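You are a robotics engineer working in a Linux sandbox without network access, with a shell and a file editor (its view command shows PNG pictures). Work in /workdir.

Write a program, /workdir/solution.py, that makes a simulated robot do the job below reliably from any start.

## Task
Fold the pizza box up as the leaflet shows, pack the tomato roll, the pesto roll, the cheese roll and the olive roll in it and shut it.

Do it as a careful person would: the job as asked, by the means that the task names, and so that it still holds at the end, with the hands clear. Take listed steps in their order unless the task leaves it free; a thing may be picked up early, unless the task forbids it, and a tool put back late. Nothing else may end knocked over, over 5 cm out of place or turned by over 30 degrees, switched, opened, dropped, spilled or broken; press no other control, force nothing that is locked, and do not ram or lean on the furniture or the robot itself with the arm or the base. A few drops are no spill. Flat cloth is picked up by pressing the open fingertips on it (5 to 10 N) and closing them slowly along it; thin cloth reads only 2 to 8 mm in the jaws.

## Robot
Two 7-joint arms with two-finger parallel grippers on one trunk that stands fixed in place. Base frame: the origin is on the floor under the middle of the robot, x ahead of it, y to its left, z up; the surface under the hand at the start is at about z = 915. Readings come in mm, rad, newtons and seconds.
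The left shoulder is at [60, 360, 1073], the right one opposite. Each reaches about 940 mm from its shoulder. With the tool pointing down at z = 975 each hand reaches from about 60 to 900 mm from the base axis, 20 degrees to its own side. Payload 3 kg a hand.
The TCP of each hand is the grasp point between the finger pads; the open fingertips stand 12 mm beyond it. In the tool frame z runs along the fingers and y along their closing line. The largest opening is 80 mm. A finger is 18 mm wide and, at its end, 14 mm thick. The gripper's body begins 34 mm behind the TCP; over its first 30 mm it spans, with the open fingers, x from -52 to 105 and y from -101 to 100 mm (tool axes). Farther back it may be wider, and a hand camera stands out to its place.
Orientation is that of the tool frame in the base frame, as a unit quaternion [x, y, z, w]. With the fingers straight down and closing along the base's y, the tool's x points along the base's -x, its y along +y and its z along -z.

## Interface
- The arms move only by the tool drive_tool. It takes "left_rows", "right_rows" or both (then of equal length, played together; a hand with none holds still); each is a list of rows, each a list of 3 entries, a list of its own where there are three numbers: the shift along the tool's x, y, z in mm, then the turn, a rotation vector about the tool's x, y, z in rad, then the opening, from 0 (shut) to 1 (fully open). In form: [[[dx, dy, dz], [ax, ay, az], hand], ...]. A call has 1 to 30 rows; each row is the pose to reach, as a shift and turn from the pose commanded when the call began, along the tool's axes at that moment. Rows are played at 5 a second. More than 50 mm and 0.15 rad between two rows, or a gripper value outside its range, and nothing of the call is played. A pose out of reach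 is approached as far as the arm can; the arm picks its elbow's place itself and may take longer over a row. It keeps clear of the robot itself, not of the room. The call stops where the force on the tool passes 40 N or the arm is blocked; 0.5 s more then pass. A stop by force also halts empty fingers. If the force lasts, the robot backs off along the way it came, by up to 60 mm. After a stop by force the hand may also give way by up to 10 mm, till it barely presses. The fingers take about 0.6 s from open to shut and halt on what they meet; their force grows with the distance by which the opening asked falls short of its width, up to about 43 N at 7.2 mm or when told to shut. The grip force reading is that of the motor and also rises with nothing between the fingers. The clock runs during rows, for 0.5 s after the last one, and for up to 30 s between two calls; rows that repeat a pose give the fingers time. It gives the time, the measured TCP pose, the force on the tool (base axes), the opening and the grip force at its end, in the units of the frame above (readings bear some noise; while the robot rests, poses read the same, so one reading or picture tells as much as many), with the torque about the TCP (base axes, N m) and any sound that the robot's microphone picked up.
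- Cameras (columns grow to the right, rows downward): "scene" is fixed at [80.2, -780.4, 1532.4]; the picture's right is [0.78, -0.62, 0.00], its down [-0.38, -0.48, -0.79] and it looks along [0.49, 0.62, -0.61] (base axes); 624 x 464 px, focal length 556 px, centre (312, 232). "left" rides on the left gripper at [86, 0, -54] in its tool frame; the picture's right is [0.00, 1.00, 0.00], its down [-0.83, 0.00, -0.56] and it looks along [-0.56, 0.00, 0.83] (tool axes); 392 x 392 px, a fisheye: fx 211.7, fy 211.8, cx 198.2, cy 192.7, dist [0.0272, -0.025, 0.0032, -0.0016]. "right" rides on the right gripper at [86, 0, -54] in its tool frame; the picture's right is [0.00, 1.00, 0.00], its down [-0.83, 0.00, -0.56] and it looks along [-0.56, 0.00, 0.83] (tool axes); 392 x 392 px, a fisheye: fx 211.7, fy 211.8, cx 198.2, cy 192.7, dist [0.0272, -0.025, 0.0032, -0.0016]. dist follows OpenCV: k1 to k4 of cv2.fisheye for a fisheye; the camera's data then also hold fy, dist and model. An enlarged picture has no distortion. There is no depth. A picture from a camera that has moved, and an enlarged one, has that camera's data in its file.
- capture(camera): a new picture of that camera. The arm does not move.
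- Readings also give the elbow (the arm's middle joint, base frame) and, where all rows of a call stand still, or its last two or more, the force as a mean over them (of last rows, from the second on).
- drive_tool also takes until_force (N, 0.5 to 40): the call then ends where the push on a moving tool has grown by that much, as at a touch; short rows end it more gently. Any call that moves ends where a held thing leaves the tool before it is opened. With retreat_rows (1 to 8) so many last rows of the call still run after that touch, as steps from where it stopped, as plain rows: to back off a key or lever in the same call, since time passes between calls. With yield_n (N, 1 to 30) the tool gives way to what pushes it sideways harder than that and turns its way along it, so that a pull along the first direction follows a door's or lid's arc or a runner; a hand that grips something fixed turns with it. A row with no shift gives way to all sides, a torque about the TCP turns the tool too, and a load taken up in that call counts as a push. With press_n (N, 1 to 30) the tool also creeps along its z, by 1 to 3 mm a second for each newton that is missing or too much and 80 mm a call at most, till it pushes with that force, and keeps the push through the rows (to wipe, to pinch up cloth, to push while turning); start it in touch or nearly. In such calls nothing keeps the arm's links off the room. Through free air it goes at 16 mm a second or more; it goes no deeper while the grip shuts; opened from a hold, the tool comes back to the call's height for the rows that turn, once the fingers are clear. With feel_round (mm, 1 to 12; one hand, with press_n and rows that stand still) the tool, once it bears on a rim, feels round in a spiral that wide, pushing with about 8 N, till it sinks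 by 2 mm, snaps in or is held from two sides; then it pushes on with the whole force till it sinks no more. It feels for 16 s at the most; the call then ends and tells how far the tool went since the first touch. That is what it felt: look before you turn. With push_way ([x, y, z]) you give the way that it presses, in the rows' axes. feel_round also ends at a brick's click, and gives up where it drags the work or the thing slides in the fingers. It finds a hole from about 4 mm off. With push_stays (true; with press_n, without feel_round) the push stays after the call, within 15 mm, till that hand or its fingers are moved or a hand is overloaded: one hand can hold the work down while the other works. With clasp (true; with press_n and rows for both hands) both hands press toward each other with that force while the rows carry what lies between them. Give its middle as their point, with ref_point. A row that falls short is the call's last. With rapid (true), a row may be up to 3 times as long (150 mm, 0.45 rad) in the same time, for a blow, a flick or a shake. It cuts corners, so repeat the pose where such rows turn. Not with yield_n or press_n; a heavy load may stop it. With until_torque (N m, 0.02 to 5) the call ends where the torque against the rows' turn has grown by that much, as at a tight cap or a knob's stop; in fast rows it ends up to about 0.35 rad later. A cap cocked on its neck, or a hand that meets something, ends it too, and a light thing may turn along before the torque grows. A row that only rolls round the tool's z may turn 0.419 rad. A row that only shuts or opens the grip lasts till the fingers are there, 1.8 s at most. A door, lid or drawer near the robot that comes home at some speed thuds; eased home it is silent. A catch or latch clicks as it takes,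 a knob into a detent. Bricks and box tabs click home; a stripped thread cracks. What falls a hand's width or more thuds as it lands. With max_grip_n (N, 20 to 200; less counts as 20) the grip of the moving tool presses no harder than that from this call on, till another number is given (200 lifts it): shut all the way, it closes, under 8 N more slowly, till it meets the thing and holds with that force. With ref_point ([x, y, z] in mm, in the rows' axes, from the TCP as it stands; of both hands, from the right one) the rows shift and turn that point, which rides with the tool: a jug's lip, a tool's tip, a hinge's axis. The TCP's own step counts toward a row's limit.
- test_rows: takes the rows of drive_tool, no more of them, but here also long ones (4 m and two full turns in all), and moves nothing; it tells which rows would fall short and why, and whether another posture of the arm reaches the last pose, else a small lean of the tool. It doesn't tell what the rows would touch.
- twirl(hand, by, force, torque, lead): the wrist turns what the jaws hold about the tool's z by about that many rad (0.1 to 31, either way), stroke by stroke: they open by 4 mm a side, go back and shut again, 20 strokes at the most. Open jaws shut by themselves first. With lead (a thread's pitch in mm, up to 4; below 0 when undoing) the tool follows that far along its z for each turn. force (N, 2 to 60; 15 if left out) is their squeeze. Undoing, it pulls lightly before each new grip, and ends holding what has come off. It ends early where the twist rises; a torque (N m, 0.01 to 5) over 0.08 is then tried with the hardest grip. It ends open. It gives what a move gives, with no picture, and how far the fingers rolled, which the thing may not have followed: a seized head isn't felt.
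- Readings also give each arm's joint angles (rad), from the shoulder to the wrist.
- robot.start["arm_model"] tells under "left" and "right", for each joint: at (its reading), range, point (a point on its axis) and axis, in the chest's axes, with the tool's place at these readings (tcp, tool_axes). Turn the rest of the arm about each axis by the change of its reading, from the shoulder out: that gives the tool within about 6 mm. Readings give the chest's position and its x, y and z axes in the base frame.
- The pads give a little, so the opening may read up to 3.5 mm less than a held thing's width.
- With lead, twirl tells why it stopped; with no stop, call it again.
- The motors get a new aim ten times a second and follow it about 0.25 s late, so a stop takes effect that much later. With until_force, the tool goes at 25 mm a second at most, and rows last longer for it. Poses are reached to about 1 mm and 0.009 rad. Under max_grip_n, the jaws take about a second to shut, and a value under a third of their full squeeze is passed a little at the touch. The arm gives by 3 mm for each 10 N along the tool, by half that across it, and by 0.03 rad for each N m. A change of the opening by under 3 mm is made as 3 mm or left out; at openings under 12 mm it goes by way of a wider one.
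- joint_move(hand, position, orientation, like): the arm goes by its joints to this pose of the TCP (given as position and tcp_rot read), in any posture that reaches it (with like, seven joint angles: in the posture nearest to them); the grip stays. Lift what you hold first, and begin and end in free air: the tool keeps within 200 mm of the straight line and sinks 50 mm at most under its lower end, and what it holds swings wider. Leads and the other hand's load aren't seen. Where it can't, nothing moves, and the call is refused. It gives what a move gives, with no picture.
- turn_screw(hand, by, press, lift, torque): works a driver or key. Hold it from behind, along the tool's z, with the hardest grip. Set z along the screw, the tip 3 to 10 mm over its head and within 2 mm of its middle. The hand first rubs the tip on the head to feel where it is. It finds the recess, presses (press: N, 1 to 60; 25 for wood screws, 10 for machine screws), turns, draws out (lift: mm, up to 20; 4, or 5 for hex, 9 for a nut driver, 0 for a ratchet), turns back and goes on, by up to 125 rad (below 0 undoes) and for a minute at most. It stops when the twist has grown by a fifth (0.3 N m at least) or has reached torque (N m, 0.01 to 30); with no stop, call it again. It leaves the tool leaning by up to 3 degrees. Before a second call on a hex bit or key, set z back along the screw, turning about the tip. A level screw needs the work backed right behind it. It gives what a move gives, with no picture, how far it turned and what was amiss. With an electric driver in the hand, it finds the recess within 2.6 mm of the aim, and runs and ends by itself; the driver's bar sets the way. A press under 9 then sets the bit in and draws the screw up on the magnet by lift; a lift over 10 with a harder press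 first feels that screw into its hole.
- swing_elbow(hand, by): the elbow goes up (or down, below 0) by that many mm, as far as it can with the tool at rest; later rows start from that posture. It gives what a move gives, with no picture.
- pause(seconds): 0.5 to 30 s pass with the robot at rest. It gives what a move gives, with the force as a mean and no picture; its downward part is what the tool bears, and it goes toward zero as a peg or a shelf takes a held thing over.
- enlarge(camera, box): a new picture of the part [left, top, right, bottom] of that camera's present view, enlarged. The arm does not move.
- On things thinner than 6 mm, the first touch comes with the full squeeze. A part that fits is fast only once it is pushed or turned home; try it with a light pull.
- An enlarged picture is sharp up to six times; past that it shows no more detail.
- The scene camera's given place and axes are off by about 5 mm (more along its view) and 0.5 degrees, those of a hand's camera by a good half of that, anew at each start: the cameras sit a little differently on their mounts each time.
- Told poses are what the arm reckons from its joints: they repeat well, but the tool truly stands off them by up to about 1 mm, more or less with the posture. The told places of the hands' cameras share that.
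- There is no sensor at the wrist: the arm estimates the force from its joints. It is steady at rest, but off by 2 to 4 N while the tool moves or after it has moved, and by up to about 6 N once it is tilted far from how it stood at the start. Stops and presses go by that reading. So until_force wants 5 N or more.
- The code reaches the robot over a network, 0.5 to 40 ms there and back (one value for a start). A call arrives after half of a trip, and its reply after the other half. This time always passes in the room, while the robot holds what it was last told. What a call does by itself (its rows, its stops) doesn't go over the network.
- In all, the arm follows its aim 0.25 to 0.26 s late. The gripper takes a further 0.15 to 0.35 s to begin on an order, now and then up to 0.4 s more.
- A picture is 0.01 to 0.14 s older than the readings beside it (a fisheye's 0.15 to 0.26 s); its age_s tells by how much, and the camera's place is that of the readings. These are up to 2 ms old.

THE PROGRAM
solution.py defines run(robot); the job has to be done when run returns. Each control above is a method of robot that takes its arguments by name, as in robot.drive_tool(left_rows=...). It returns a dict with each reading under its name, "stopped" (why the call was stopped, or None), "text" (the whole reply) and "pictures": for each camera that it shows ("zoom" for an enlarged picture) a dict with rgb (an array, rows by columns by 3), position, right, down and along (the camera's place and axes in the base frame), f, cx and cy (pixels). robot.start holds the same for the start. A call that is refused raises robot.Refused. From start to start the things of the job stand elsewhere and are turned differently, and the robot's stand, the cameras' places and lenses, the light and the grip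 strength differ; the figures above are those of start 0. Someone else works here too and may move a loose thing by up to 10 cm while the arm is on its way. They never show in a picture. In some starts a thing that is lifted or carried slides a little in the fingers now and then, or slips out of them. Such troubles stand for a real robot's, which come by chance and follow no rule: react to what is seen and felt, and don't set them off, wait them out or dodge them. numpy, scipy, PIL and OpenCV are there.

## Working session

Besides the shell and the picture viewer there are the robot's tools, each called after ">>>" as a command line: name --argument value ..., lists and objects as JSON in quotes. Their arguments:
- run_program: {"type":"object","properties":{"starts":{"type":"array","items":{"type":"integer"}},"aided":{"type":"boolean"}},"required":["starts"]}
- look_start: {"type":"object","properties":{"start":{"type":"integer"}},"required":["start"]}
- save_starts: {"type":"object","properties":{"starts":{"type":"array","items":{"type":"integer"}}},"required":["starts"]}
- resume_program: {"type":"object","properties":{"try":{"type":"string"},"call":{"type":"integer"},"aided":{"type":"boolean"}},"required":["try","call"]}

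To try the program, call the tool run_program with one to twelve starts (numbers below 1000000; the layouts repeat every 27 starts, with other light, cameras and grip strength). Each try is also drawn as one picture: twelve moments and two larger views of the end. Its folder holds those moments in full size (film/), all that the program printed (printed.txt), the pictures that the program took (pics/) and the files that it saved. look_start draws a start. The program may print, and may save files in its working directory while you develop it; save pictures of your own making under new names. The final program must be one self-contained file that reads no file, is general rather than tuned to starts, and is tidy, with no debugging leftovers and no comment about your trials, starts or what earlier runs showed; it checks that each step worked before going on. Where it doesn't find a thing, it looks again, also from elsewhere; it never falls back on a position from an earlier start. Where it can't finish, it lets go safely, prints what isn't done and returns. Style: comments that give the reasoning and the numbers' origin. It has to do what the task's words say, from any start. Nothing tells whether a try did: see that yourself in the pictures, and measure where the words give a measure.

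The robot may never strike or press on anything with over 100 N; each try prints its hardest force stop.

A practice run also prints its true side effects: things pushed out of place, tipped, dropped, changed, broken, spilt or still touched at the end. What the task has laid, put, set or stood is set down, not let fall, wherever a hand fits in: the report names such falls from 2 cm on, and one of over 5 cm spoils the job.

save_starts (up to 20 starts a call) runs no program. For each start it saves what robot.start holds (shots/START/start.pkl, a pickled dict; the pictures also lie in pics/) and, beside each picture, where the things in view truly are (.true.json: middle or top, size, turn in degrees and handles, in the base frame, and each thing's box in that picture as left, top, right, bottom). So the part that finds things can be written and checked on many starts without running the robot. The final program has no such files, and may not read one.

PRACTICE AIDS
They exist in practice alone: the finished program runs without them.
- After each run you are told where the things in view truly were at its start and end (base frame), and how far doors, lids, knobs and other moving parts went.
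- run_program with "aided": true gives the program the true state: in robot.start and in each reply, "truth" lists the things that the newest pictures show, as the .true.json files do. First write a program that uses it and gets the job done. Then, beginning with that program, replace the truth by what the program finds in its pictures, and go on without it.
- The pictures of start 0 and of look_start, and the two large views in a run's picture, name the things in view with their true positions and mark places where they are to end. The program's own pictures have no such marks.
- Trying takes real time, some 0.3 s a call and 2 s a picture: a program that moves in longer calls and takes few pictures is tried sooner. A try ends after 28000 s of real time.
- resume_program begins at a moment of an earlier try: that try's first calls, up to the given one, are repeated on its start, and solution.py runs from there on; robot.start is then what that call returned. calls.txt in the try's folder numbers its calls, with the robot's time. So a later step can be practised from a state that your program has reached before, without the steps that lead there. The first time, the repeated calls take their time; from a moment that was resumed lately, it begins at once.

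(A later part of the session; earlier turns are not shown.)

```bash
cd /workdir && wc -l src/*
```

```text
  152 src/a_model.py
  234 src/b_vision.py
   60 src/c_things.py
  141 src/d_arms.py
  195 src/e_poses.py
  811 src/f_job.py
 1593 total
```

```bash
cd /workdir && cat src/f_job*
```

```text
# ------------------------------------------------------------------------------- the job

NEAR_SIDE, FAR_SIDE = ("side", NEAR), ("side", FAR)
OTHER = {"left": "right", "right": "left"}
TRIES = 4    # of each step
# Wall cabinets hang from 530 mm up, with handles 245 mm behind the counter's edge.  The wrist ends
# 300 mm above the fingertips, so these stay under HEADROOM unless they are within FORECOURT.
HEADROOM, FORECOURT = 215, 165
# Viewpoints: the hand, its camera's u and v, its height and its heading.  Each shows the panel
# in work against the counter and keeps clear of the hand that holds the box.
OVER_BLANK = ("right", 70, 120, 270, 0)
OVER_FAR_SIDE = ("right", 0, 110, 225, 30)
OVER_NEAR_SIDE = ("right", 80, 170, 225, 0)
OVER_FRONT = ("left", 50, -170, 230, -30)
OVER_BACK = ("right", 60, 200, 250, 30)
OVER_LID = ("right", 70, 240, 260, 20)
OVER_RAISED_LID = ("right", 120, 180, 340, 0)
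OVER_INSIDE = ("right", 60, 20, 260, 0)


class Job:
    def __init__(self, robot):
        self.robot, self.arms = robot, Arms(robot)
        self.troubles = (Trouble, robot.Refused)
        self.cameras = {hand: Camera.of(robot.start["pictures"][hand]) for hand in SHOULDERS}
        # The box's frame.  Till it is seen, this only centres the search.
        self.box = Frame(*self.arms.aim["right"].tip[:2], 180).moved(-80, 0)
        self.angles = {}       # its creases, as far as they are known
        self.unsure = {}       # those that the next look has to measure
        self.counter = None    # a frame on the counter's edge
        self.room = {}         # v in that frame where the free counter ends, at FRONT and BACK
        self.holder = None     # the hand that holds the box
        self.level = None      # while it tips the box, its pose from before
        self.packed = []       # the spots of the rolls that lie well in the box
        self.astray = []       # and of those that lie elsewhere in it

    def move(self, **orders):
        return self.arms.move(self.box, **orders)

    def at(self, hand):
        return self.arms.pose(hand, self.box)

    # -- looking

    def depth(self, u, v):
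        """How far a spot lies behind the counter's edge."""
        return -self.counter.from_room(self.box.to_room([u, v, 0]))[0]

    def within_room(self, hand, pose):
        """That pose, or the nearest one that the arm reaches and the cabinets allow."""
        if pose.tip[2] > HEADROOM and self.counter:
            pose = pose.shifted(max(0, self.depth(*pose.tip[:2]) - FORECOURT))
        elif pose.tip[2] > HEADROOM:
            pose = pose.shifted(z=HEADROOM - pose.tip[2])
        while stretch(hand, self.box, pose) > STRETCH[1] - 5:
            pose = pose.shifted(*10 * unit(self.box.from_room(SHOULDERS[hand]) - pose.tip)[:2])
        return pose

    def overlook(self, hand, u, v, height=270, heading=0):
        """A pose with the camera over (u, v), from where it sees 18 degrees back and 48 ahead."""
        tip = np.array([u, v, height]) - down(heading) @ CAMERA
        return self.within_room(hand, Pose(tip, down(heading), OPEN))

    def rest(self, hand):
        """Out of the other hand's way.  From any heading that the hand has had, the short way
        round to this one stays within the wrist's range."""
        v, heading = (400, 30) if hand == "right" else (-500, -30)
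        pose = self.within_room(hand, Pose(np.array([70, v, 264]), down(heading), OPEN))
        self.move(**{hand: [pose]}, may_stop=SHORT)

    def look(self, hand, pose):
        """A picture from there, once the arm has settled: pictures are a quarter second old."""
        self.move(**{hand: [pose]}, hold=2, may_stop=SHORT)
        self.arms.settle(hand)
        return View(self.robot.capture(camera=hand)["pictures"][hand], self.cameras[hand])

    def expect(self, name, angle, otherwise=None):
        """A crease is about to be worked; the next look tells what has come of it."""
        self.unsure[name] = otherwise or self.angles.get(name, 0)
        self.angles[name] = angle

    def fit(self, view, anywhere=False):
        """Take the box's place and its unsure creases from a view, if it shows them well."""
        ears = [name for name in self.unsure if name[0] == "ear"]
        others = {name: angle for name, angle in self.unsure.items() if name not in ears}
        fit = match_box(view, self.box, self.angles, others)
        if anywhere or fit.share < 0.75:    # it may have been moved
            reach, yaws = (320, span(-176, 180, 4)) if anywhere else (120, span(-32, 32, 4))
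            guess = search_box(view, self.box, self.angles, reach, yaws)
            fit = max(fit, match_box(view, guess, self.angles, others), key=lambda f: f.share)
        # A holding hand and the box's own shade hide up to two fifths of the contour.
        if fit.share < 0.5 or fit.doubt > (2.5 if view.mount.any() else 8):
            return False
        self.box, self.angles, self.unsure = fit.frame, fit.angles, {}
        self.angles.update({ear: gauge_ear(view, self.box, self.angles, ear) for ear in ears})
        return True

    def locate(self, hand, u, v, height, heading):
        """Find the box from that viewpoint, or else from higher up or farther out."""
        for du, dz, anywhere in (0, 0, False), (-30, 40, False), (60, 60, True):
            view = self.look(hand, self.overlook(hand, u + du, v, height + dz, heading))
            if self.fit(view, anywhere):
                return view
        raise Trouble("the box doesn't show in the shape and place that it should have")

    def stands(self, name, least, viewpoint):
        """Whether a look shows that crease at this angle or more."""
        self.locate(*viewpoint)
        return self.angles.get(name, 0) >= least

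    def calibrate(self, hand, viewpoints):
        """The camera sits some 3 mm off its told place, which is more than the folds allow.
        Views of the flat blank with the hand turned between them tell the two apart."""
        views = [self.locate(hand, *viewpoint) for viewpoint in viewpoints]
        fit = fit_box(views, self.box, {}, calibrate=True)
        if fit.share < 0.8 or fit.doubt > 1.5 or np.any(np.abs(fit.mount) > 5 * MOUNT_ERROR):
            raise Trouble(f"the {hand} camera's views of the blank don't agree")
        self.cameras[hand].mount[:], self.box = fit.mount, fit.frame
        return views

    def survey(self):
        """Find the blank and the counter's edge."""
        def views():
            for hand in "right", "left":
                yield View(self.robot.start["pictures"][hand], self.cameras[hand])
            for u, v in (120, 0), (120, 200), (0, 100), (120, -150):
                yield self.look("right", self.overlook("right", u, v, 280))

        self.move(right=[self.within_room("right", self.at("right"))])
        if not any(self.fit(view, anywhere=True) for view in views()):
            raise Trouble("no flat pizza box is to be seen")
        if abs(wrap(self.box.yaw - 180)) > 60:
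            raise Trouble("the blank doesn't lie with its lid to the right")
        self.calibrate("right", [(70, 30, 280, -10), (0, 170, 280, 80), (90, 130, 280, 0)])
        for u in 130, 220, 310, 60:
            self.counter = find_counter(self.look("right", self.overlook("right", u, 60)), self.box)
            if self.counter:
                return
        raise Trouble("the counter's edge isn't to be seen")

    def measure_room(self):
        """How far the counter is free beyond the blank's two ends."""
        views = {BACK: self.look("right", self.overlook("right", 30, 350)),
                 FRONT: self.calibrate("left", [(70, -90, 250, 15), (20, -170, 250, -70)])[0]}
        for way, end in (BACK, 365), (FRONT, -207):
            start = self.counter.from_room(self.box.to_room([0, end, 0]))[1]
            self.room[way] = free_run(views[way], self.counter, start, way)

    # -- bringing the blank to the counter's edge

    def drag_blank(self, u, v):
        """Press on the base and draw it along by (u, v) in the counter's axes.  The fingers
        creep by a third, which is allowed for up to 25 mm."""
        way = self.box.axes.T @ self.counter.axes @ [u, v, 0]
        goal = self.box.moved(*way[:2])
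        way *= 1 + min(0.4, 25 / np.linalg.norm(way))
        press = Pose(np.array([0, 20, 4]) - 0.2 * way, down(), OPEN)
        self.move(right=[press.shifted(z=50), press.shifted(z=7)], step=30)
        self.move(right=[press], step=3)
        self.move(right=[press], hold=4, press_n=10, push_stays=True)
        self.move(right=[press.shifted(*way)], step=10, press_n=10)
        self.move(right=[press.shifted(*way).shifted(z=50)])
        self.box = goal

    def square_blank(self, skew):
        """A pressed blank won't turn, so two fingertips push back the end that is nearer the
        robot.  It then turns about a point on the other side of its centre of weight, at
        158 mm (its radius of gyration) squared over the push's arm."""
        edge, v, gap = (WING + FLAP, 240, 56) if skew < 0 else (134, -78, 66)
        pivot = np.array([0, BALANCE - 158 ** 2 / (v - BALANCE), 0])
        push = Pose([edge + HALF, v, 0.7], down(), gap)
        self.move(right=[push.shifted(10, z=60), push.shifted(10, z=10)], step=30)
        self.move(right=[push.shifted(10)], step=3)
        self.move(right=[push.turned(Z, -a, pivot) for a in span(0, skew, 2)], step=7)
        end = push.turned(Z, -skew, pivot)
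        self.move(right=[end.shifted(5, z=3), end.shifted(5, z=60)], step=30)
        self.box = self.box.moved(0, pivot[1], -skew).moved(0, -pivot[1])

    def overhang(self):
        """How far the near crease stands out over the drop, where the left hand is to grip."""
        return -self.depth(SIDE, -65)

    def bring_to_edge(self):
        """A flat card can't be pinched off the counter, so its near side has to overhang: with
        the crease 10 mm out.  A skew blank stays farther in till it is turned."""
        along = self.counter.from_room(self.box.to_room([0, BALANCE, 0]))[1]
        for _ in range(12):
            view = self.locate(*OVER_BLANK)
            if self.counter.from_room(view.place()[0])[0] < 5:    # else the counter's front shows
                self.counter = find_counter(view, self.box) or self.counter
            skew = wrap(self.box.yaw - self.counter.yaw)
            square = abs(skew) < 3.5
            u, v, _ = self.counter.from_room(self.box.to_room([0, BALANCE, 0]))
            u, v = 10 - (self.overhang() if square else u + SIDE + 1.2 * abs(skew)), along - v
            if np.hypot(u, v / 2) > (6 if square else 45):
                self.drag_blank(u, v)
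            elif not square:
                self.square_blank(skew)
            else:
                return
        raise Trouble("the blank hasn't come to the counter's edge")

    # -- holding the box and moving it about

    def grasp(self, hand, pose, layers):
        """Shut the fingers and check that so many layers of card are between them.  Jaws that
        stick on the way are opened a little and shut once more."""
        for _ in range(2):
            self.move(**{hand: [pose.opened(0)]}, hold=3, may_stop=GAVE_WAY)
            width = self.arms.width(hand)
            if -2 < width - 2 * MID * layers < 2.5:
                return
            self.move(**{hand: [pose.opened(max(12, width + 10))]}, hold=1)
        raise Trouble(f"the {hand} hand has shut to {width} mm on {layers} layers of card")

    def let_go(self):
        """A side that is held upright springs out by 20 degrees and would take the box along
        unless the hand opens wide."""
        hand, self.holder, self.level = self.holder, None, None
        if hand:
            springs = 40 < self.angles.get(NEAR_SIDE, 0) < 85
            grip = self.at(hand).opened(56 if springs else 34)
            self.move(**{hand: [grip]}, hold=3)
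            self.move(**{hand: [grip.shifted(*-60 * grip.axes[:, 2])]})
            if springs:
                self.expect(NEAR_SIDE, 56)

    def take_overhang(self, press):
        """The left hand takes the overhanging near side by its faces.  The right one presses
        the blank down at `press`, so that the closing fingers can't shove it, and stays there."""
        def way(slant):
            grip = side_grip("left", self.angles.get(NEAR_SIDE, 0), -65, slant, 28)
            high = Pose([180, -200, 200], side_grip("left", 45, 0, slant, 0).axes, 28)
            return [high, grip.shifted(*-56 * grip.axes[:, 2]), grip]

        def will_do(slant):    # with 4 degrees to spare, for squaring the box afterwards
            left = way(slant) + way(slant - 4)[2:] + way(slant + 4)[2:]
            return self.arms.reach(self.box, left=[*left, lifted(left[2], 50, 50)],
                                   right=[passing] * 3 + [press] * 3)

        self.rest("left")
        self.bring_to_edge()
        # Square to the edge, the forearm would have to be where the trunk is, the more so the
        # farther right the box lies; too slanted, the wrist is at its end.
        passing = Pose([-40, 110, 150], down(90), 0)
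        slants = np.clip((-20 - self.box.y) / 14, 6, 24) + np.array([0, -4, 4, -8, 8, 12])
        slant = next(filter(will_do, slants), slants[0])
        self.move(left=way(slant)[:2])
        self.locate(*OVER_BLANK)
        if abs(self.overhang() - 10) > 9:
            raise Trouble("the blank has been moved")
        self.move(right=[passing, press.shifted(z=50), press.shifted(z=9)])
        self.move(right=[press], step=4)
        self.move(right=[press], hold=3, press_n=20, push_stays=True)
        self.move(left=way(slant)[1:], step=15)
        self.grasp("left", way(slant)[2], 1)
        self.holder = "left"

    def stop_pressing(self):
        self.move(right=[self.at("right").shifted(z=55), Pose([-40, 110, 170], down(90), OPEN)])

    def hold_overhang(self):
        if not self.holder:
            self.take_overhang(Pose([-40, 200, 6], down(180), 0))
            self.stop_pressing()

    def hold_near_side(self, hand, v, slant):
        """The shutting fingers stand the folded side up at 80 degrees."""
        if self.holder == hand and abs(self.at(hand).tip[1] - v) < 20:
            return
        changing = self.holder == hand
        self.let_go()
        if not changing:
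            self.locate(*(OVER_FRONT if hand == "right" else OVER_NEAR_SIDE))
        grip = side_grip(hand, 80, v, slant, 66)
        low = grip.shifted(z=-5)
        self.move(**{hand: [grip.shifted(*-60 * grip.axes[:, 2])]})
        self.move(**{hand: [low]}, step=20)
        self.move(**{hand: [low.opened(gap) for gap in span(56, 14, 6)]})
        self.grasp(hand, low, 1)
        self.move(**{hand: [grip.opened(0).shifted(z=3)]})    # the rising side has lifted the pads
        self.holder, self.angles[NEAR_SIDE] = hand, 80
        self.unsure.pop(NEAR_SIDE, None)

    def hold_front_wall(self):
        if self.holder != "left":
            self.move(left=[front_grip(32, 75)], hold=2)
< truncated lines 288-523 >
...ove(left=self.tipped(15), right=[start.shifted(z=90), start], step=30)
        self.move(right=[behind_lid(21)], step=10)
        self.move(left=self.tipped(0), hold=1)
        self.move(right=[behind_lid(a) for a in span(27, 98.5, 6.5)], hold=12)
        self.move(right=[behind_lid(a) for a in span(91, 45, 6.6)]
                  + [end.shifted(v=30), end.shifted(v=60, z=100)])

    def set_box_down(self):
        """Where the left hand reaches into it, if it can, and both have room to shut it."""
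        self.hold_front_wall()
        self.slide(145, 480, OVER_RAISED_LID, left=[front_stop(), *map(over_place, PLACES)],
                   right=[behind_lid(21), behind_lid(80), lid_pinch(11)], depths=(60, 160))
        self.let_go()
        self.count_packed()

    # -- the rolls

    def count_packed(self):
        self.rest("left")
        view = self.locate(*OVER_INSIDE)
        rolls = find_rolls(view, self.box, (0, 0), 70)
        self.packed = [roll.spot for roll in rolls if is_packed(roll.spot)]
        self.astray = [roll.spot for roll in rolls if not is_packed(roll.spot)]
        return len(self.packed)

    def loose_rolls(self):
        """The rolls that are still to pack, in the task's order.  They lie where the free counter
        ends; one that was moved or has fallen is looked for all the way to the box."""
        wanted, rolls = [*FILLINGS.values()][len(self.packed):], []
        u, v, _ = self.box.from_room(self.counter.to_room([-120, self.room[FRONT] - 100, 0]))
        for hand, around, heading in (("left", (u, v), 0), ("left", (u, v / 2), -20),
                                      ("left", (u, v - 120), -50), ("right", (0, -40), 0)):
            self.rest(OTHER[hand])
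            eye = around + 70 * ray(heading)
            view = self.look(hand, self.overlook(hand, *eye, 260, heading))
            for roll in find_rolls(view, self.box, around, 200):
                if not is_packed(roll.spot) and all(
                        np.linalg.norm(roll.spot - other.spot) > ROLL for other in rolls):
                    rolls.append(roll)
            if len(rolls) >= len(wanted):
                break
        if not rolls:
            raise Trouble("no loose roll is to be seen")
        _, order = linear_sum_assignment([[np.linalg.norm(roll.hue - hue) for roll in rolls]
                                          for hue in wanted])
        return [rolls[i].spot for i in order]

    def roll_grip(self, spot, others):
        """The fingers close along the counter where they have room to.  Far in on the counter,
        the hand leans forward, clear of whatever stands at the back."""
        heading = max(span(-97.5, 60, 7.5),
                      key=lambda h: min(6, finger_room(spot, h, others)) - abs(h) / 45)
        return heading, np.clip((self.depth(*spot) - 160) / 4, 0, 14)

    def pack_roll(self):
        """Pack the next roll, on the place that leaves the rest within reach too."""
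        def effort(hand, spot, place):
            poses = [over_roll(spot, *self.roll_grip(spot, [])), over_place(place)]
            return (hand == "right") + strain(hand, self.box, poses)

        spots = self.astray or self.loose_rolls()
        free = [p for p in PLACES if not any(np.all(p * spot > 0) for spot in self.packed)]
        _, places = linear_sum_assignment([[min(effort(hand, spot, place) for hand in SHOULDERS)
                                            for place in free] for spot in spots])
        spot, place = spots[0], free[places[0]]
        hand = min(SHOULDERS, key=lambda h: effort(h, spot, place))
        self.rest(OTHER[hand])
        source = self.pick_roll(hand, spot, spots[1:] + self.packed)
        try:
            self.carry_roll(hand, source, over_place(place))
        except Trouble:
            if self.arms.holds(hand):
                self.carry_roll(hand, self.at(hand), source)
            raise

    def pick_roll(self, hand, spot, others):
        """A last look from close up, as someone may have moved it or its neighbours."""
        heading, lean = self.roll_grip(spot, others)
        self.move(**{hand: [over_roll(spot, heading, lean).shifted(z=170)]})
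        view = self.look(hand, over_roll(spot, heading, lean).shifted(z=90))
        spots = sorted((roll.spot for roll in find_rolls(view, self.box, spot, 90)),
                       key=lambda found: np.linalg.norm(found - spot))
        if not spots or np.linalg.norm(spots[0] - spot) > 15:
            raise Trouble("the roll is no longer where it was")
        if finger_room(spots[0], heading, spots[1:]) < 1.5:
            raise Trouble("the fingers have no room beside the roll")
        grip = over_roll(spots[0], heading, lean)
        self.move(**{hand: [grip.shifted(z=30)]}, step=20)
        self.move(**{hand: [grip]}, step=5, until_force=8)
        # 2 mm under its width a roll gives 1 N, which holds it.  Jaws that meet resistance short
        # of their order squeeze far harder, which would dent it.  Asked to close by 2.2 mm they
        # close by 3, so from just outside the roll they are past the order when they meet it.
        self.move(**{hand: [grip.opened(2 * ROLL + 1)]})
        for _ in range(2):
            grip = grip.opened(self.arms.width(hand) - 2.2)
            self.move(**{hand: [grip]}, hold=2, may_stop=GAVE_WAY)
            if self.arms.holds(hand):
                return grip
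        raise Trouble("the fingers don't close on the roll")

    def carry_roll(self, hand, source, target):
        """No higher than the other rolls and the walls call for, in case it slips."""
        def carried(part):
            spot = (source.tip + part * (target.tip - source.tip))[:2]
            height = np.interp(np.abs(spot).max(), [135, 165], [68, 42])
            return Pose(np.r_[spot, height], source.axes, held.gap)

        held = target.opened(source.gap)
        way = [carried(part) for part in span(0, 1, 0.1)]
        self.move(**{hand: way[:1]}, step=15)
        if not self.arms.holds(hand):
            raise Trouble("the fingers have come up empty")
        self.move(**{hand: [*way, way[-1]._replace(axes=target.axes), held.shifted(z=22)]}, step=30)
        self.move(**{hand: [held]}, step=5, until_force=8, may_stop=TOUCHED)
        if self.at(hand).tip[2] > held.tip[2] + 12:
            raise Trouble("something lies where the roll is to go")
        free = self.at(hand).opened(2 * ROLL + 7)
        self.move(**{hand: [free]}, hold=3)
        self.move(**{hand: [free.shifted(z=90)]})

    # -- shutting

    def bend_lid(self):
        """Raise the lid, and bend its own crease by 52 degrees with the fingertips low on it, where
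        they can't tip the box.  It then stands upright and leaves a hand room behind it."""
        def low(wall_angle, slope):
            return edges_on(on_lid(wall_angle, slope, 70), -40)

        self.move(right=[behind_lid(a) for a in span(21, 79.5, 6.5)], step=25)
        self.move(right=[edges_on((131, 176), -40), low(80, 100), low(90, 90)], step=15)
        self.move(right=[low(90, slope) for slope in span(83, 38, 7.5)], step=10, hold=12)
        self.move(right=[low(90, slope) for slope in span(45, 90, 15)]
                  + [low(70, 110), low(70, 110).shifted(v=110)], step=20)

    def lower_lid(self):
        """One finger brings the lid down to 17 degrees; the other ends behind the back wall."""
        def pushing(wall_angle, slope, distance):
            return in_file(on_lid(wall_angle, slope, distance), behind=FINGER)

        def sinking(slope):
            rise = np.tan(np.radians(slope))
            return in_file(np.array([26.7, 51 + 64.8 * rise + max(0, 13 * rise - 7.5)]))

        way = [pushing(a, 155 - a, 64) for a in span(45, 90, 7.5)]
        self.move(right=[way[0].shifted(v=70), way[0]])
        self.move(right=way, step=15)
        self.move(right=[pushing(90, slope, 70) for slope in span(59, 41, 6)] + [sinking(35)],
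                  step=8)
        self.move(right=[sinking(slope) for slope in (29, 23, 19)] + [lid_pinch(17)], step=5)

    def tuck_flap(self):
        """The left fingertips push the flap behind the front wall, follow it down till it has
        entered, and press the lid home."""
        def on_flap(slope, angle):
            return edges_on(on_lid(90, slope, LID) - MID * frontward(slope + 90)
                            + 15 * frontward(angle - 90) + MID * frontward(angle), 45)

        self.move(left=[edges_on((-118, 48), 60), edges_on((-118, 95), 50),
                        edges_on((-98, 100), 45)], step=25)
        self.move(left=[on_flap(17, a) for a in span(58, -5, 7)], step=3, hold=1)
        slopes = span(16, 10.6, 0.9)
        self.move(left=[on_flap(slope, -5) for slope in slopes],
                  right=[lid_pinch(slope) for slope in slopes], hold=1)
        self.move(left=[on_flap(10.6, -5).shifted(v=-20, z=2)], step=5)
        self.move(left=[edges_on(point, 55) for point in ((-105, 115), (-62, 115), (-62, 104))],
                  step=20)
        self.move(left=[edges_on((-62, 63), 55)], step=5, until_force=14, may_stop=TOUCHED, hold=10)
        off = lid_pinch(11).shifted(v=15, z=5)
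        self.move(left=[edges_on((-62, 90), 55), edges_on((-150, 200), 55)],
                  right=[off, off.shifted(z=200)])

    def shut(self):
        self.expect("back", self.angles["back"])
        self.locate(*OVER_RAISED_LID)
        straight, start = self.angles.get("lid", 0) < 15, behind_lid(21).shifted(v=20)
        self.move(right=[start.shifted(z=150), start] if straight else [start.shifted(z=150)])
        self.move(left=[Pose([0, -130, 150], turn(X, 30) @ down(45), OPEN),
                        edges_on((-115, 100), 60), edges_on((-110, 46), 60)])
        self.move(left=[front_stop()], step=8)
        self.expect("lid", 92, otherwise=50)
        self.expect("back", 88, otherwise=50)
        if straight:
            self.bend_lid()
        self.lower_lid()
        self.tuck_flap()

    def is_shut(self):
        """A lid whose flap hasn't entered springs open.  From the side, a gap shows best."""
        self.locate("right", 130, 40, 260, 0)
        return self.angles["back"] + self.angles.get("lid", 0) >= 172

    # -- the order of work, and what to do when a step fails

    def steps(self):
        """Title, action and check of each step.  The least angles are two thirds to five sixths
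        of what the card keeps; with less, the step after wouldn't work."""
        def crease(name, least, viewpoint):
            return partial(self.stands, name, least, viewpoint)

        def ear(s, t, viewpoint):
            return partial(self.fold_ear, s, t), crease(("ear", s, t), 45, viewpoint)

        def back_ear(s):
            return partial(self.pinch_back_ear, s), crease(("ear", s, BACK), 78, OVER_BACK)

        def on_the_lid(name, least):
            return partial(self.fold_on_lid, name), crease(name, least, OVER_LID)

        return [
            ("find the blank", self.survey, None),
            ("draw the blank to the counter's edge", self.bring_to_edge, None),
            ("measure the free counter", self.measure_room, None),
            ("start the far side", self.start_far_side, crease(FAR_SIDE, 5, OVER_FAR_SIDE)),
            ("fold up the far side", self.fold_far_side, crease(FAR_SIDE, 65, OVER_FAR_SIDE)),
            ("fold in the far front ear", *ear(FAR, FRONT, OVER_FAR_SIDE)),
            ("fold in the far back ear", *ear(FAR, BACK, OVER_FAR_SIDE)),
            ("fold up the near side", self.fold_near_side, crease(NEAR_SIDE, 45, OVER_NEAR_SIDE)),
            ("fold in the near back ear", *ear(NEAR, BACK, OVER_NEAR_SIDE)),
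            ("fold in the near front ear", *ear(NEAR, FRONT, OVER_FRONT)),
            ("start the front wall", self.start_front_wall, crease("front", 14, OVER_FRONT)),
            ("roll the front wall over", self.roll_over, crease("front", 75, OVER_FRONT)),
            ("square the near back ear", *back_ear(NEAR)),
            ("square the far back ear", *back_ear(FAR)),
            ("raise the back wall", self.raise_back_wall, crease("back", 20, OVER_RAISED_LID)),
            ("fold in the far wing", *on_the_lid(("wing", FAR), 75)),
            ("fold in the near wing", *on_the_lid(("wing", NEAR), 75)),
            ("fold in the flap", *on_the_lid("flap", 40)),
            ("raise the lid", self.raise_lid, crease("back", 24, OVER_RAISED_LID)),
            ("set the box down", self.set_box_down, None),
            *[(f"pack the {filling} roll", self.pack_roll, lambda n=n: self.count_packed() > n)
              for n, filling in enumerate(FILLINGS)],
            ("shut the lid", self.shut, self.is_shut),
        ]

    def withdraw(self, hand):
        """Open, draw back along the fingers, rise and go aside, as far as each of these can go."""
        pose = self.at(hand).opened(min(OPEN, self.arms.width(hand) + 16))
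        back = pose.shifted(*-50 * pose.axes[:, 2] * (pose.tip[2] < HEADROOM - 50))
        for way in [pose] * 4, [back], [back.shifted(z=max(0, HEADROOM - back.tip[2]))]:
            with suppress(*self.troubles):
                self.move(**{hand: way}, step=25)
        if self.counter:
            with suppress(*self.troubles):
                self.rest(hand)

    def back_off(self):
        """Clear the working hand, set the box level and let go of it."""
        last = self.holder or "left"
        self.withdraw(OTHER[last])
        with suppress(*self.troubles):
            if self.holder and self.level:
                self.move(**{last: [self.level]}, step=20)
        with suppress(*self.troubles):
            self.let_go()
        self.withdraw(last)
        if NEAR_SIDE in self.angles and "inner" not in self.angles:
            self.expect(NEAR_SIDE, self.angles[NEAR_SIDE])

    def attempt(self, title, action, check):
        """Do a step till its check passes.  A step without one raises Trouble if it fails.  After
        trouble, the check also finds the box anew, and the step takes the hold that it needs."""
        for _ in range(TRIES):
            try:
                action()
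                self.level = None
                if not check or check():
                    return
                print(f"{title}: the look shows it undone")
            except self.troubles as trouble:
                print(f"{title}: {trouble}")
                self.back_off()
                if check and check():
                    return
                if not check and self.counter:
                    self.locate(*OVER_INSIDE)
        raise Trouble(f"it has failed {TRIES} times")


def run(robot):
    job = Job(robot)
    steps = job.steps()
    for done, step in enumerate(steps):
        try:
            job.attempt(*step)
        except job.troubles as trouble:
            job.back_off()
            print(f"Gave up, as {trouble}.  Not done:", "; ".join(s[0] for s in steps[done:]))
            return
    print("The box is folded, packed and shut.")
```

```bash
cd /workdir && sed -n 286,526p src/f_job*
```

```text
        if self.holder != "left":
            self.move(left=[front_grip(32, 75)], hold=2)
            self.move(left=[front_grip(32)], step=20)
            self.grasp("left", front_grip(0), 3)
            self.let_go()
            self.holder = "left"

    def tipped(self, *angles):
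        """The holding hand's poses with the box tipped onto its front, which lifts the lid."""
        self.level = self.level or self.at(self.holder)
        return [self.level.turned(X, a, FRONT_CREASE - MID * (Y + Z)) for a in angles]

    def slide(self, front, back, viewpoint, left=(), right=(), depths=(60, 270)):
        """The holding hand slides the box to where it is square to the counter's edge, has `front`
        and `back` mm free either side of its middle and the hands reach these poses.  Of such
        places it takes the nearest one that has the near wall just on the counter."""
        def cost(place):
            u, v, _ = self.counter.from_room(place.to_room([0, 0, 0]))
            strains = strain("left", place, left) + strain("right", place, right)
            return abs(u + 90) + 0.7 * abs(v - here) + 20 * strains

        here = self.counter.from_room(self.box.to_room([0, 0, 0]))[1]
        first = self.room[FRONT] + front
        place = min((self.counter.moved(-depth, along) for depth in span(*depths, 10)
                     for along in span(first, max(first, self.room[BACK] - back), 8)), key=cost)
        if np.hypot(place.x - self.box.x, place.y - self.box.y) > 9:
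            self.arms.move(place, **{self.holder: [self.at(self.holder)]}, step=20, swing=0.05)
            self.box = place
            self.locate(*viewpoint)

    # -- the sides and their ears

    def start_far_side(self):
        """Lift the base to 50 degrees against the pressed far side.  Under its own weight that
        then keeps about 10: enough for a fingertip to take its edge along."""
        if self.holder:
            self.back_off()
        self.take_overhang(Pose([-100, 95, 6], turn(X, -18) @ down(180), 0))
        grip = self.level = self.at("left")
        self.expect(FAR_SIDE, 15)
        self.move(left=[lifted(grip, a, a) for a in span(5, 50, 5)], step=20, hold=10)
        self.move(left=[lifted(grip, a, max(a, 12)) for a in span(40, 0, 10)], step=30, hold=3)
        self.angles.update({NEAR_SIDE: 12, ("wing", FAR): 10})
        self.stop_pressing()

    def fold_far_side(self):
        """To 146 degrees, from which it springs back to nearly 80."""
        self.hold_overhang()
        self.slide(214, 365, OVER_FAR_SIDE, right=[far_ear_push(FRONT, 0, 84, 16)],
                   depths=(40, SIDE - 10))
        start, passing = far_side_push(20).shifted(-10), Pose([-60, 60, 160], down(100), 0)
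        self.expect(FAR_SIDE, 78)
        self.move(right=[passing, start.shifted(z=80)])
        self.move(right=[start], step=20)
        self.move(right=[far_side_push(a) for a in [*span(20, 60, 6), 68, 76, *span(85, 146, 9)]],
                  step=8, hold=20)
        self.move(right=[far_side_push(a) for a in (120, 100, 85, 70)]
                  + [Pose([-125, -15, 90], down(180), 0), passing.opened(OPEN)], step=25)

    def fold_ear(self, s, t):
        """To 127 degrees, from which it springs back to about 70."""
        if s == FAR:
            self.hold_overhang()
        elif t == BACK:
            self.hold_near_side("left", -65, 15)
        else:
            self.hold_near_side("right", 58, -25)
            self.locate(*OVER_FRONT)
        hand, side_angle = OTHER[self.holder], self.angles["side", s]
        push = far_ear_push if s == FAR else near_ear_push
        start, end = push(t, 0, side_angle, off=16), push(t, 55, side_angle)
        self.expect(("ear", s, t), 70)
        self.move(**{hand: [start.shifted(z=90), start]})
        self.move(**{hand: [push(t, a, side_angle) for a in span(0, 127.5, 7.5)]},
                  step=14, swing=0.14, hold=12)
        self.move(**{hand: [push(t, a, side_angle) for a in span(113, 55, 14.5)]
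                     + [end.shifted(z=80)]}, step=30, swing=0.14)

    def set_near_side(self, *angles, **orders):
        """The holding hand takes the near side through these angles."""
        grip, now = self.at(self.holder), self.angles[NEAR_SIDE]
        way = [grip.turned(-Y, a - now, NEAR_CREASE) for a in angles]
        self.move(**{self.holder: way}, **orders)
        self.angles[NEAR_SIDE] = angles[-1]

    def fold_near_side(self):
        """To 100 degrees.  It would spring back to 60, but a hand holds it at 80 from here on."""
        self.hold_overhang()
        aside = ("right", 30, 260, 230, 0)
        self.move(right=[self.overlook(*aside)])
        self.set_near_side(*span(self.angles[NEAR_SIDE], 66, 14), step=25)
        self.slide(214, 365, aside, left=[near_ear_push(FRONT, a, 80) for a in (0, 70, 127)],
                   right=[side_grip("right", 80, 58, -25, 0), side_grip("right", 80, -45, -5, 0),
                          near_ear_push(BACK, 0, 80, 16)])
        self.set_near_side(78, 89, 100, step=25, hold=8)
        self.set_near_side(90, 80)

    # -- the front wall

    def start_front_wall(self):
        """Stand the box on its front wall at 55 degrees; that then keeps about 24.  The pads
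        bear only 0.35 N m, so for this the side is held near the front."""
        self.hold_near_side("right", 58, -25)
        self.move(left=[self.overlook("left", 100, -480, 300, -60)])
        self.hold_near_side("right", -45, -5)
        self.level = self.at("right")
        way = [self.level.turned(X, a, FRONT_CREASE).shifted(z=min(1, a / 20))
               for a in span(0, 55, 5)]
        self.expect("front", 24)
        self.move(right=way, hold=10)
        self.move(right=way[::-1], step=30)
        self.hold_near_side("right", 58, -25)

    def roll_over(self):
        """Raise the front wall, bend the inner wall over the ears and pinch it down."""
        def raising(angle):    # steered by its end, the wall can't overshoot and sweep the ears in
            v, z = FRONT_CREASE[1:] + (WALL + WALL_TOP + INNER) * frontward(angle) - [MID, 11]
            return front_finger((v, max(z, 28)), 50, FINGER)

        def bending(bend):
            return front_finger(inner_wall_point(bend, 37 + max(0, bend - 60) / 3), 50, FINGER)

        def pinching(bend):    # the other finger comes up to the front wall meanwhile
            v, z = inner_wall_point(bend, np.interp(bend, [90, 120, 154], [32, 35, 47]))
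            return front_finger((v, z), v + END + 2 + max(0, 120 - bend) / 5, 0)

        self.hold_near_side("right", 58, -25)
        self.slide(150, 365, OVER_FRONT, left=[front_grip(0, 80), front_grip(0, 4)],
                   right=[side_grip("right", 80, 58, -25, 0)])
        way = [raising(a) for a in span(min(self.angles["front"], 60), 74, 6)]
        self.expect("front", 50)
        self.move(left=[way[0].shifted(v=-14, z=80), way[0].shifted(v=-14)])
        self.move(left=way, step=12)
        self.set_near_side(90)
        self.move(left=[raising(a) for a in (80, 86, 90)], step=12, hold=3)
        self.move(left=[bending(b) for b in span(10, 90, 10)], step=8, hold=1)
        self.angles.update({NEAR_SIDE: 89, FAR_SIDE: 89,
                            ("ear", NEAR, FRONT): 90, ("ear", FAR, FRONT): 90})
        for name, angle in ("front", 90), ("top", 90), ("inner", 90):
            self.expect(name, angle, otherwise=50)
        self.arms.clicks = 0
        way = [pinching(b) for b in span(96, 154, 7.5)]
        way += [front_grip(gap, way[-1].tip[2]).shifted(v=gap / 2 - 5) for gap in (23, 19)]
        for pose in way:
            self.move(left=[pose], hold=1, may_stop=GAVE_WAY)
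        self.seat_tabs()

    def seat_tabs(self):
        """Pinched shut, the inner wall snaps over the ears, but its tabs may bear on the base.
        The palm on the wall's top presses them into their two slots, with a click for each."""
        grip = front_grip(0, self.at("left").tip[2])
        for _ in range(4):
            self.move(left=[grip], hold=8, may_stop=GAVE_WAY)
            width = self.arms.width("left")
            loose = grip.opened(max(12, width + 3.5))
            self.move(left=[loose], hold=2)
            if width < 11.5 and self.arms.clicks < 2:    # three layers of card are 9 mm
                self.move(left=[loose], hold=10, press_n=20)
            if self.arms.clicks >= 2:
                self.move(left=[front_grip(32)] * 3 + [front_grip(32, 80)], hold=2)
                self.arms.settle("left")
                return
        raise Trouble("the front wall's tabs haven't clicked home")

    # -- the back wall and the lid

    def pinch_back_ear(self, s):
        """The back wall can't sweep in an ear that stands at 70 degrees: it would lift it by its
        corner.  Pinched against its side, to 152 degrees, the ear keeps a right angle."""
        astride = partial(ear_pinch, s)
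        self.hold_front_wall()
        self.slide(118, 365, OVER_BACK, left=[front_grip(0)], depths=(60, 250),
                   right=[ear_pinch(side, 74, v, 46) for side in (NEAR, FAR) for v in (61, 122)])
        self.expect(("ear", s, BACK), 88)
        self.move(right=[astride(74, 122, 46, 80), astride(74, 122, 46)], step=30)
        self.move(right=[astride(74, 65, 46)], step=8)
        self.move(right=[astride(76, 63, 36)] * 3 + [astride(77.5, 61.5, 28)] * 3
                  + [astride(78, 61, 22)], hold=20)
        self.move(right=[astride(74, 65, 46)], hold=2)
        self.move(right=[astride(74, 115, 46), astride(74, 115, 46, 80)], step=20)

    def slide_for_hook(self, name, viewpoint):
        """Over the far wing the hand's body reaches 110 mm farther in than the lid does."""
        self.hold_front_wall()
        self.slide(118, 480, viewpoint, left=[front_grip(0)], right=hook_reach(name, 45),
                   depths=(60, 170 if name == ("wing", FAR) else 250))

    def raise_back_wall(self):
        """With the box tipped, a pad gets under the flap's end and takes lid and back wall up to
        97 degrees.  They sink back to about 33 under the lid's weight."""
        self.slide_for_hook(("wing", FAR), OVER_BACK)
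        start = hook(Y, LID_END + FLAP, (-83, 39), (7, 8))
        self.expect("back", 33)
        self.move(left=self.tipped(8), right=[start.shifted(z=120)], step=30)
        self.move(right=[start], step=25)
        self.move(right=[lid_end_hook(6)], step=8)
        self.move(left=self.tipped(7, 5, 3, 1, 0), right=[lid_end_hook(a) for a in span(9, 21, 3)])
        self.move(right=[lid_end_hook(a) for a in (26, 32, 38, *span(45, 97, 6.5))], hold=12)
        self.move(right=[lid_end_hook(a) for a in span(91, 45, 6.6)]
                  + [lid_end_hook(45).shifted(z=70)])

    def fold_on_lid(self, name):
        """One finger presses the lid flat; the other takes the panel's edge up on its pad's ledge
        and, closing, bends it.  The wings have to keep a right angle to find their way in between
        the sides; the flap is steered in by a finger, so 56 degrees will do."""
        def stairs(poses):    # the jaws make no step under 3 mm, so they move every other row
            return [pose.opened(poses[i | 1].gap) for i, pose in enumerate(poses)]

        stroke, result = (2.8, 56) if name == "flap" else (6, 90)
        self.slide_for_hook(name, OVER_RAISED_LID)
        way = hook_approach(name, max(25, self.angles["back"] + 7))
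        self.expect("back", 0)
        self.expect(name, result)
        self.move(left=self.tipped(10), right=way[:2])
        self.move(right=way[1:], step=25)
        self.move(right=[hook_on(name, (-65, 39), (25, 8))], step=6)
        self.move(left=self.tipped(0), hold=1)
        way = [hook_stroke(name, t) for t in np.linspace(0, stroke, 2 * int(2.5 * stroke) + 1)]
        self.move(right=[hook_on(name, (-67, 28), (25, 6)), hook_on(name, (-67.5, 16), (25, 5)),
                         hook_on(name, (-67.5, 8), (25, 4)), way[0]], step=5)
        press = dict(press_n=20, push_stays=True)
        self.move(right=way[:1], hold=5, **press)
        self.move(right=stairs(way[1:]), **press)
        self.move(right=way[-1:], hold=14, **press)
        self.move(right=stairs(way[-2:-14:-1]), **press)
        # Opened while they still press, the fingers would jam on the lid.
        off = way[-13].shifted(z=16)
        self.move(right=[off], step=8, hold=1)
        off = off.shifted(*4 * (PANELS[name][1] + Z)).opened(min(OPEN, off.gap + 24))
        self.move(right=[off.turned(X, a, BACK_CREASE)._replace(axes=turn(X, a / 2) @ off.axes)
                         for a in (0, 10, 20)], step=30)

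    def raise_lid(self):
        """Pressing the lid flat has undone the back wall's fold; this makes it good."""
        self.slide_for_hook("flap", OVER_LID)
        start, end = behind_lid(21).shifted(v=35, z=-5), behind_lid(45)
        self.expect("back", 34)
        self.move(left=self.tipped(15), right=[start.shifted(z=90), start], step=30)
        self.move(right=[behind_lid(21)], step=10)
        self.move(left=self.tipped(0), hold=1)
        self.move(right=[behind_lid(a) for a in span(27, 98.5, 6.5)], hold=12)
```

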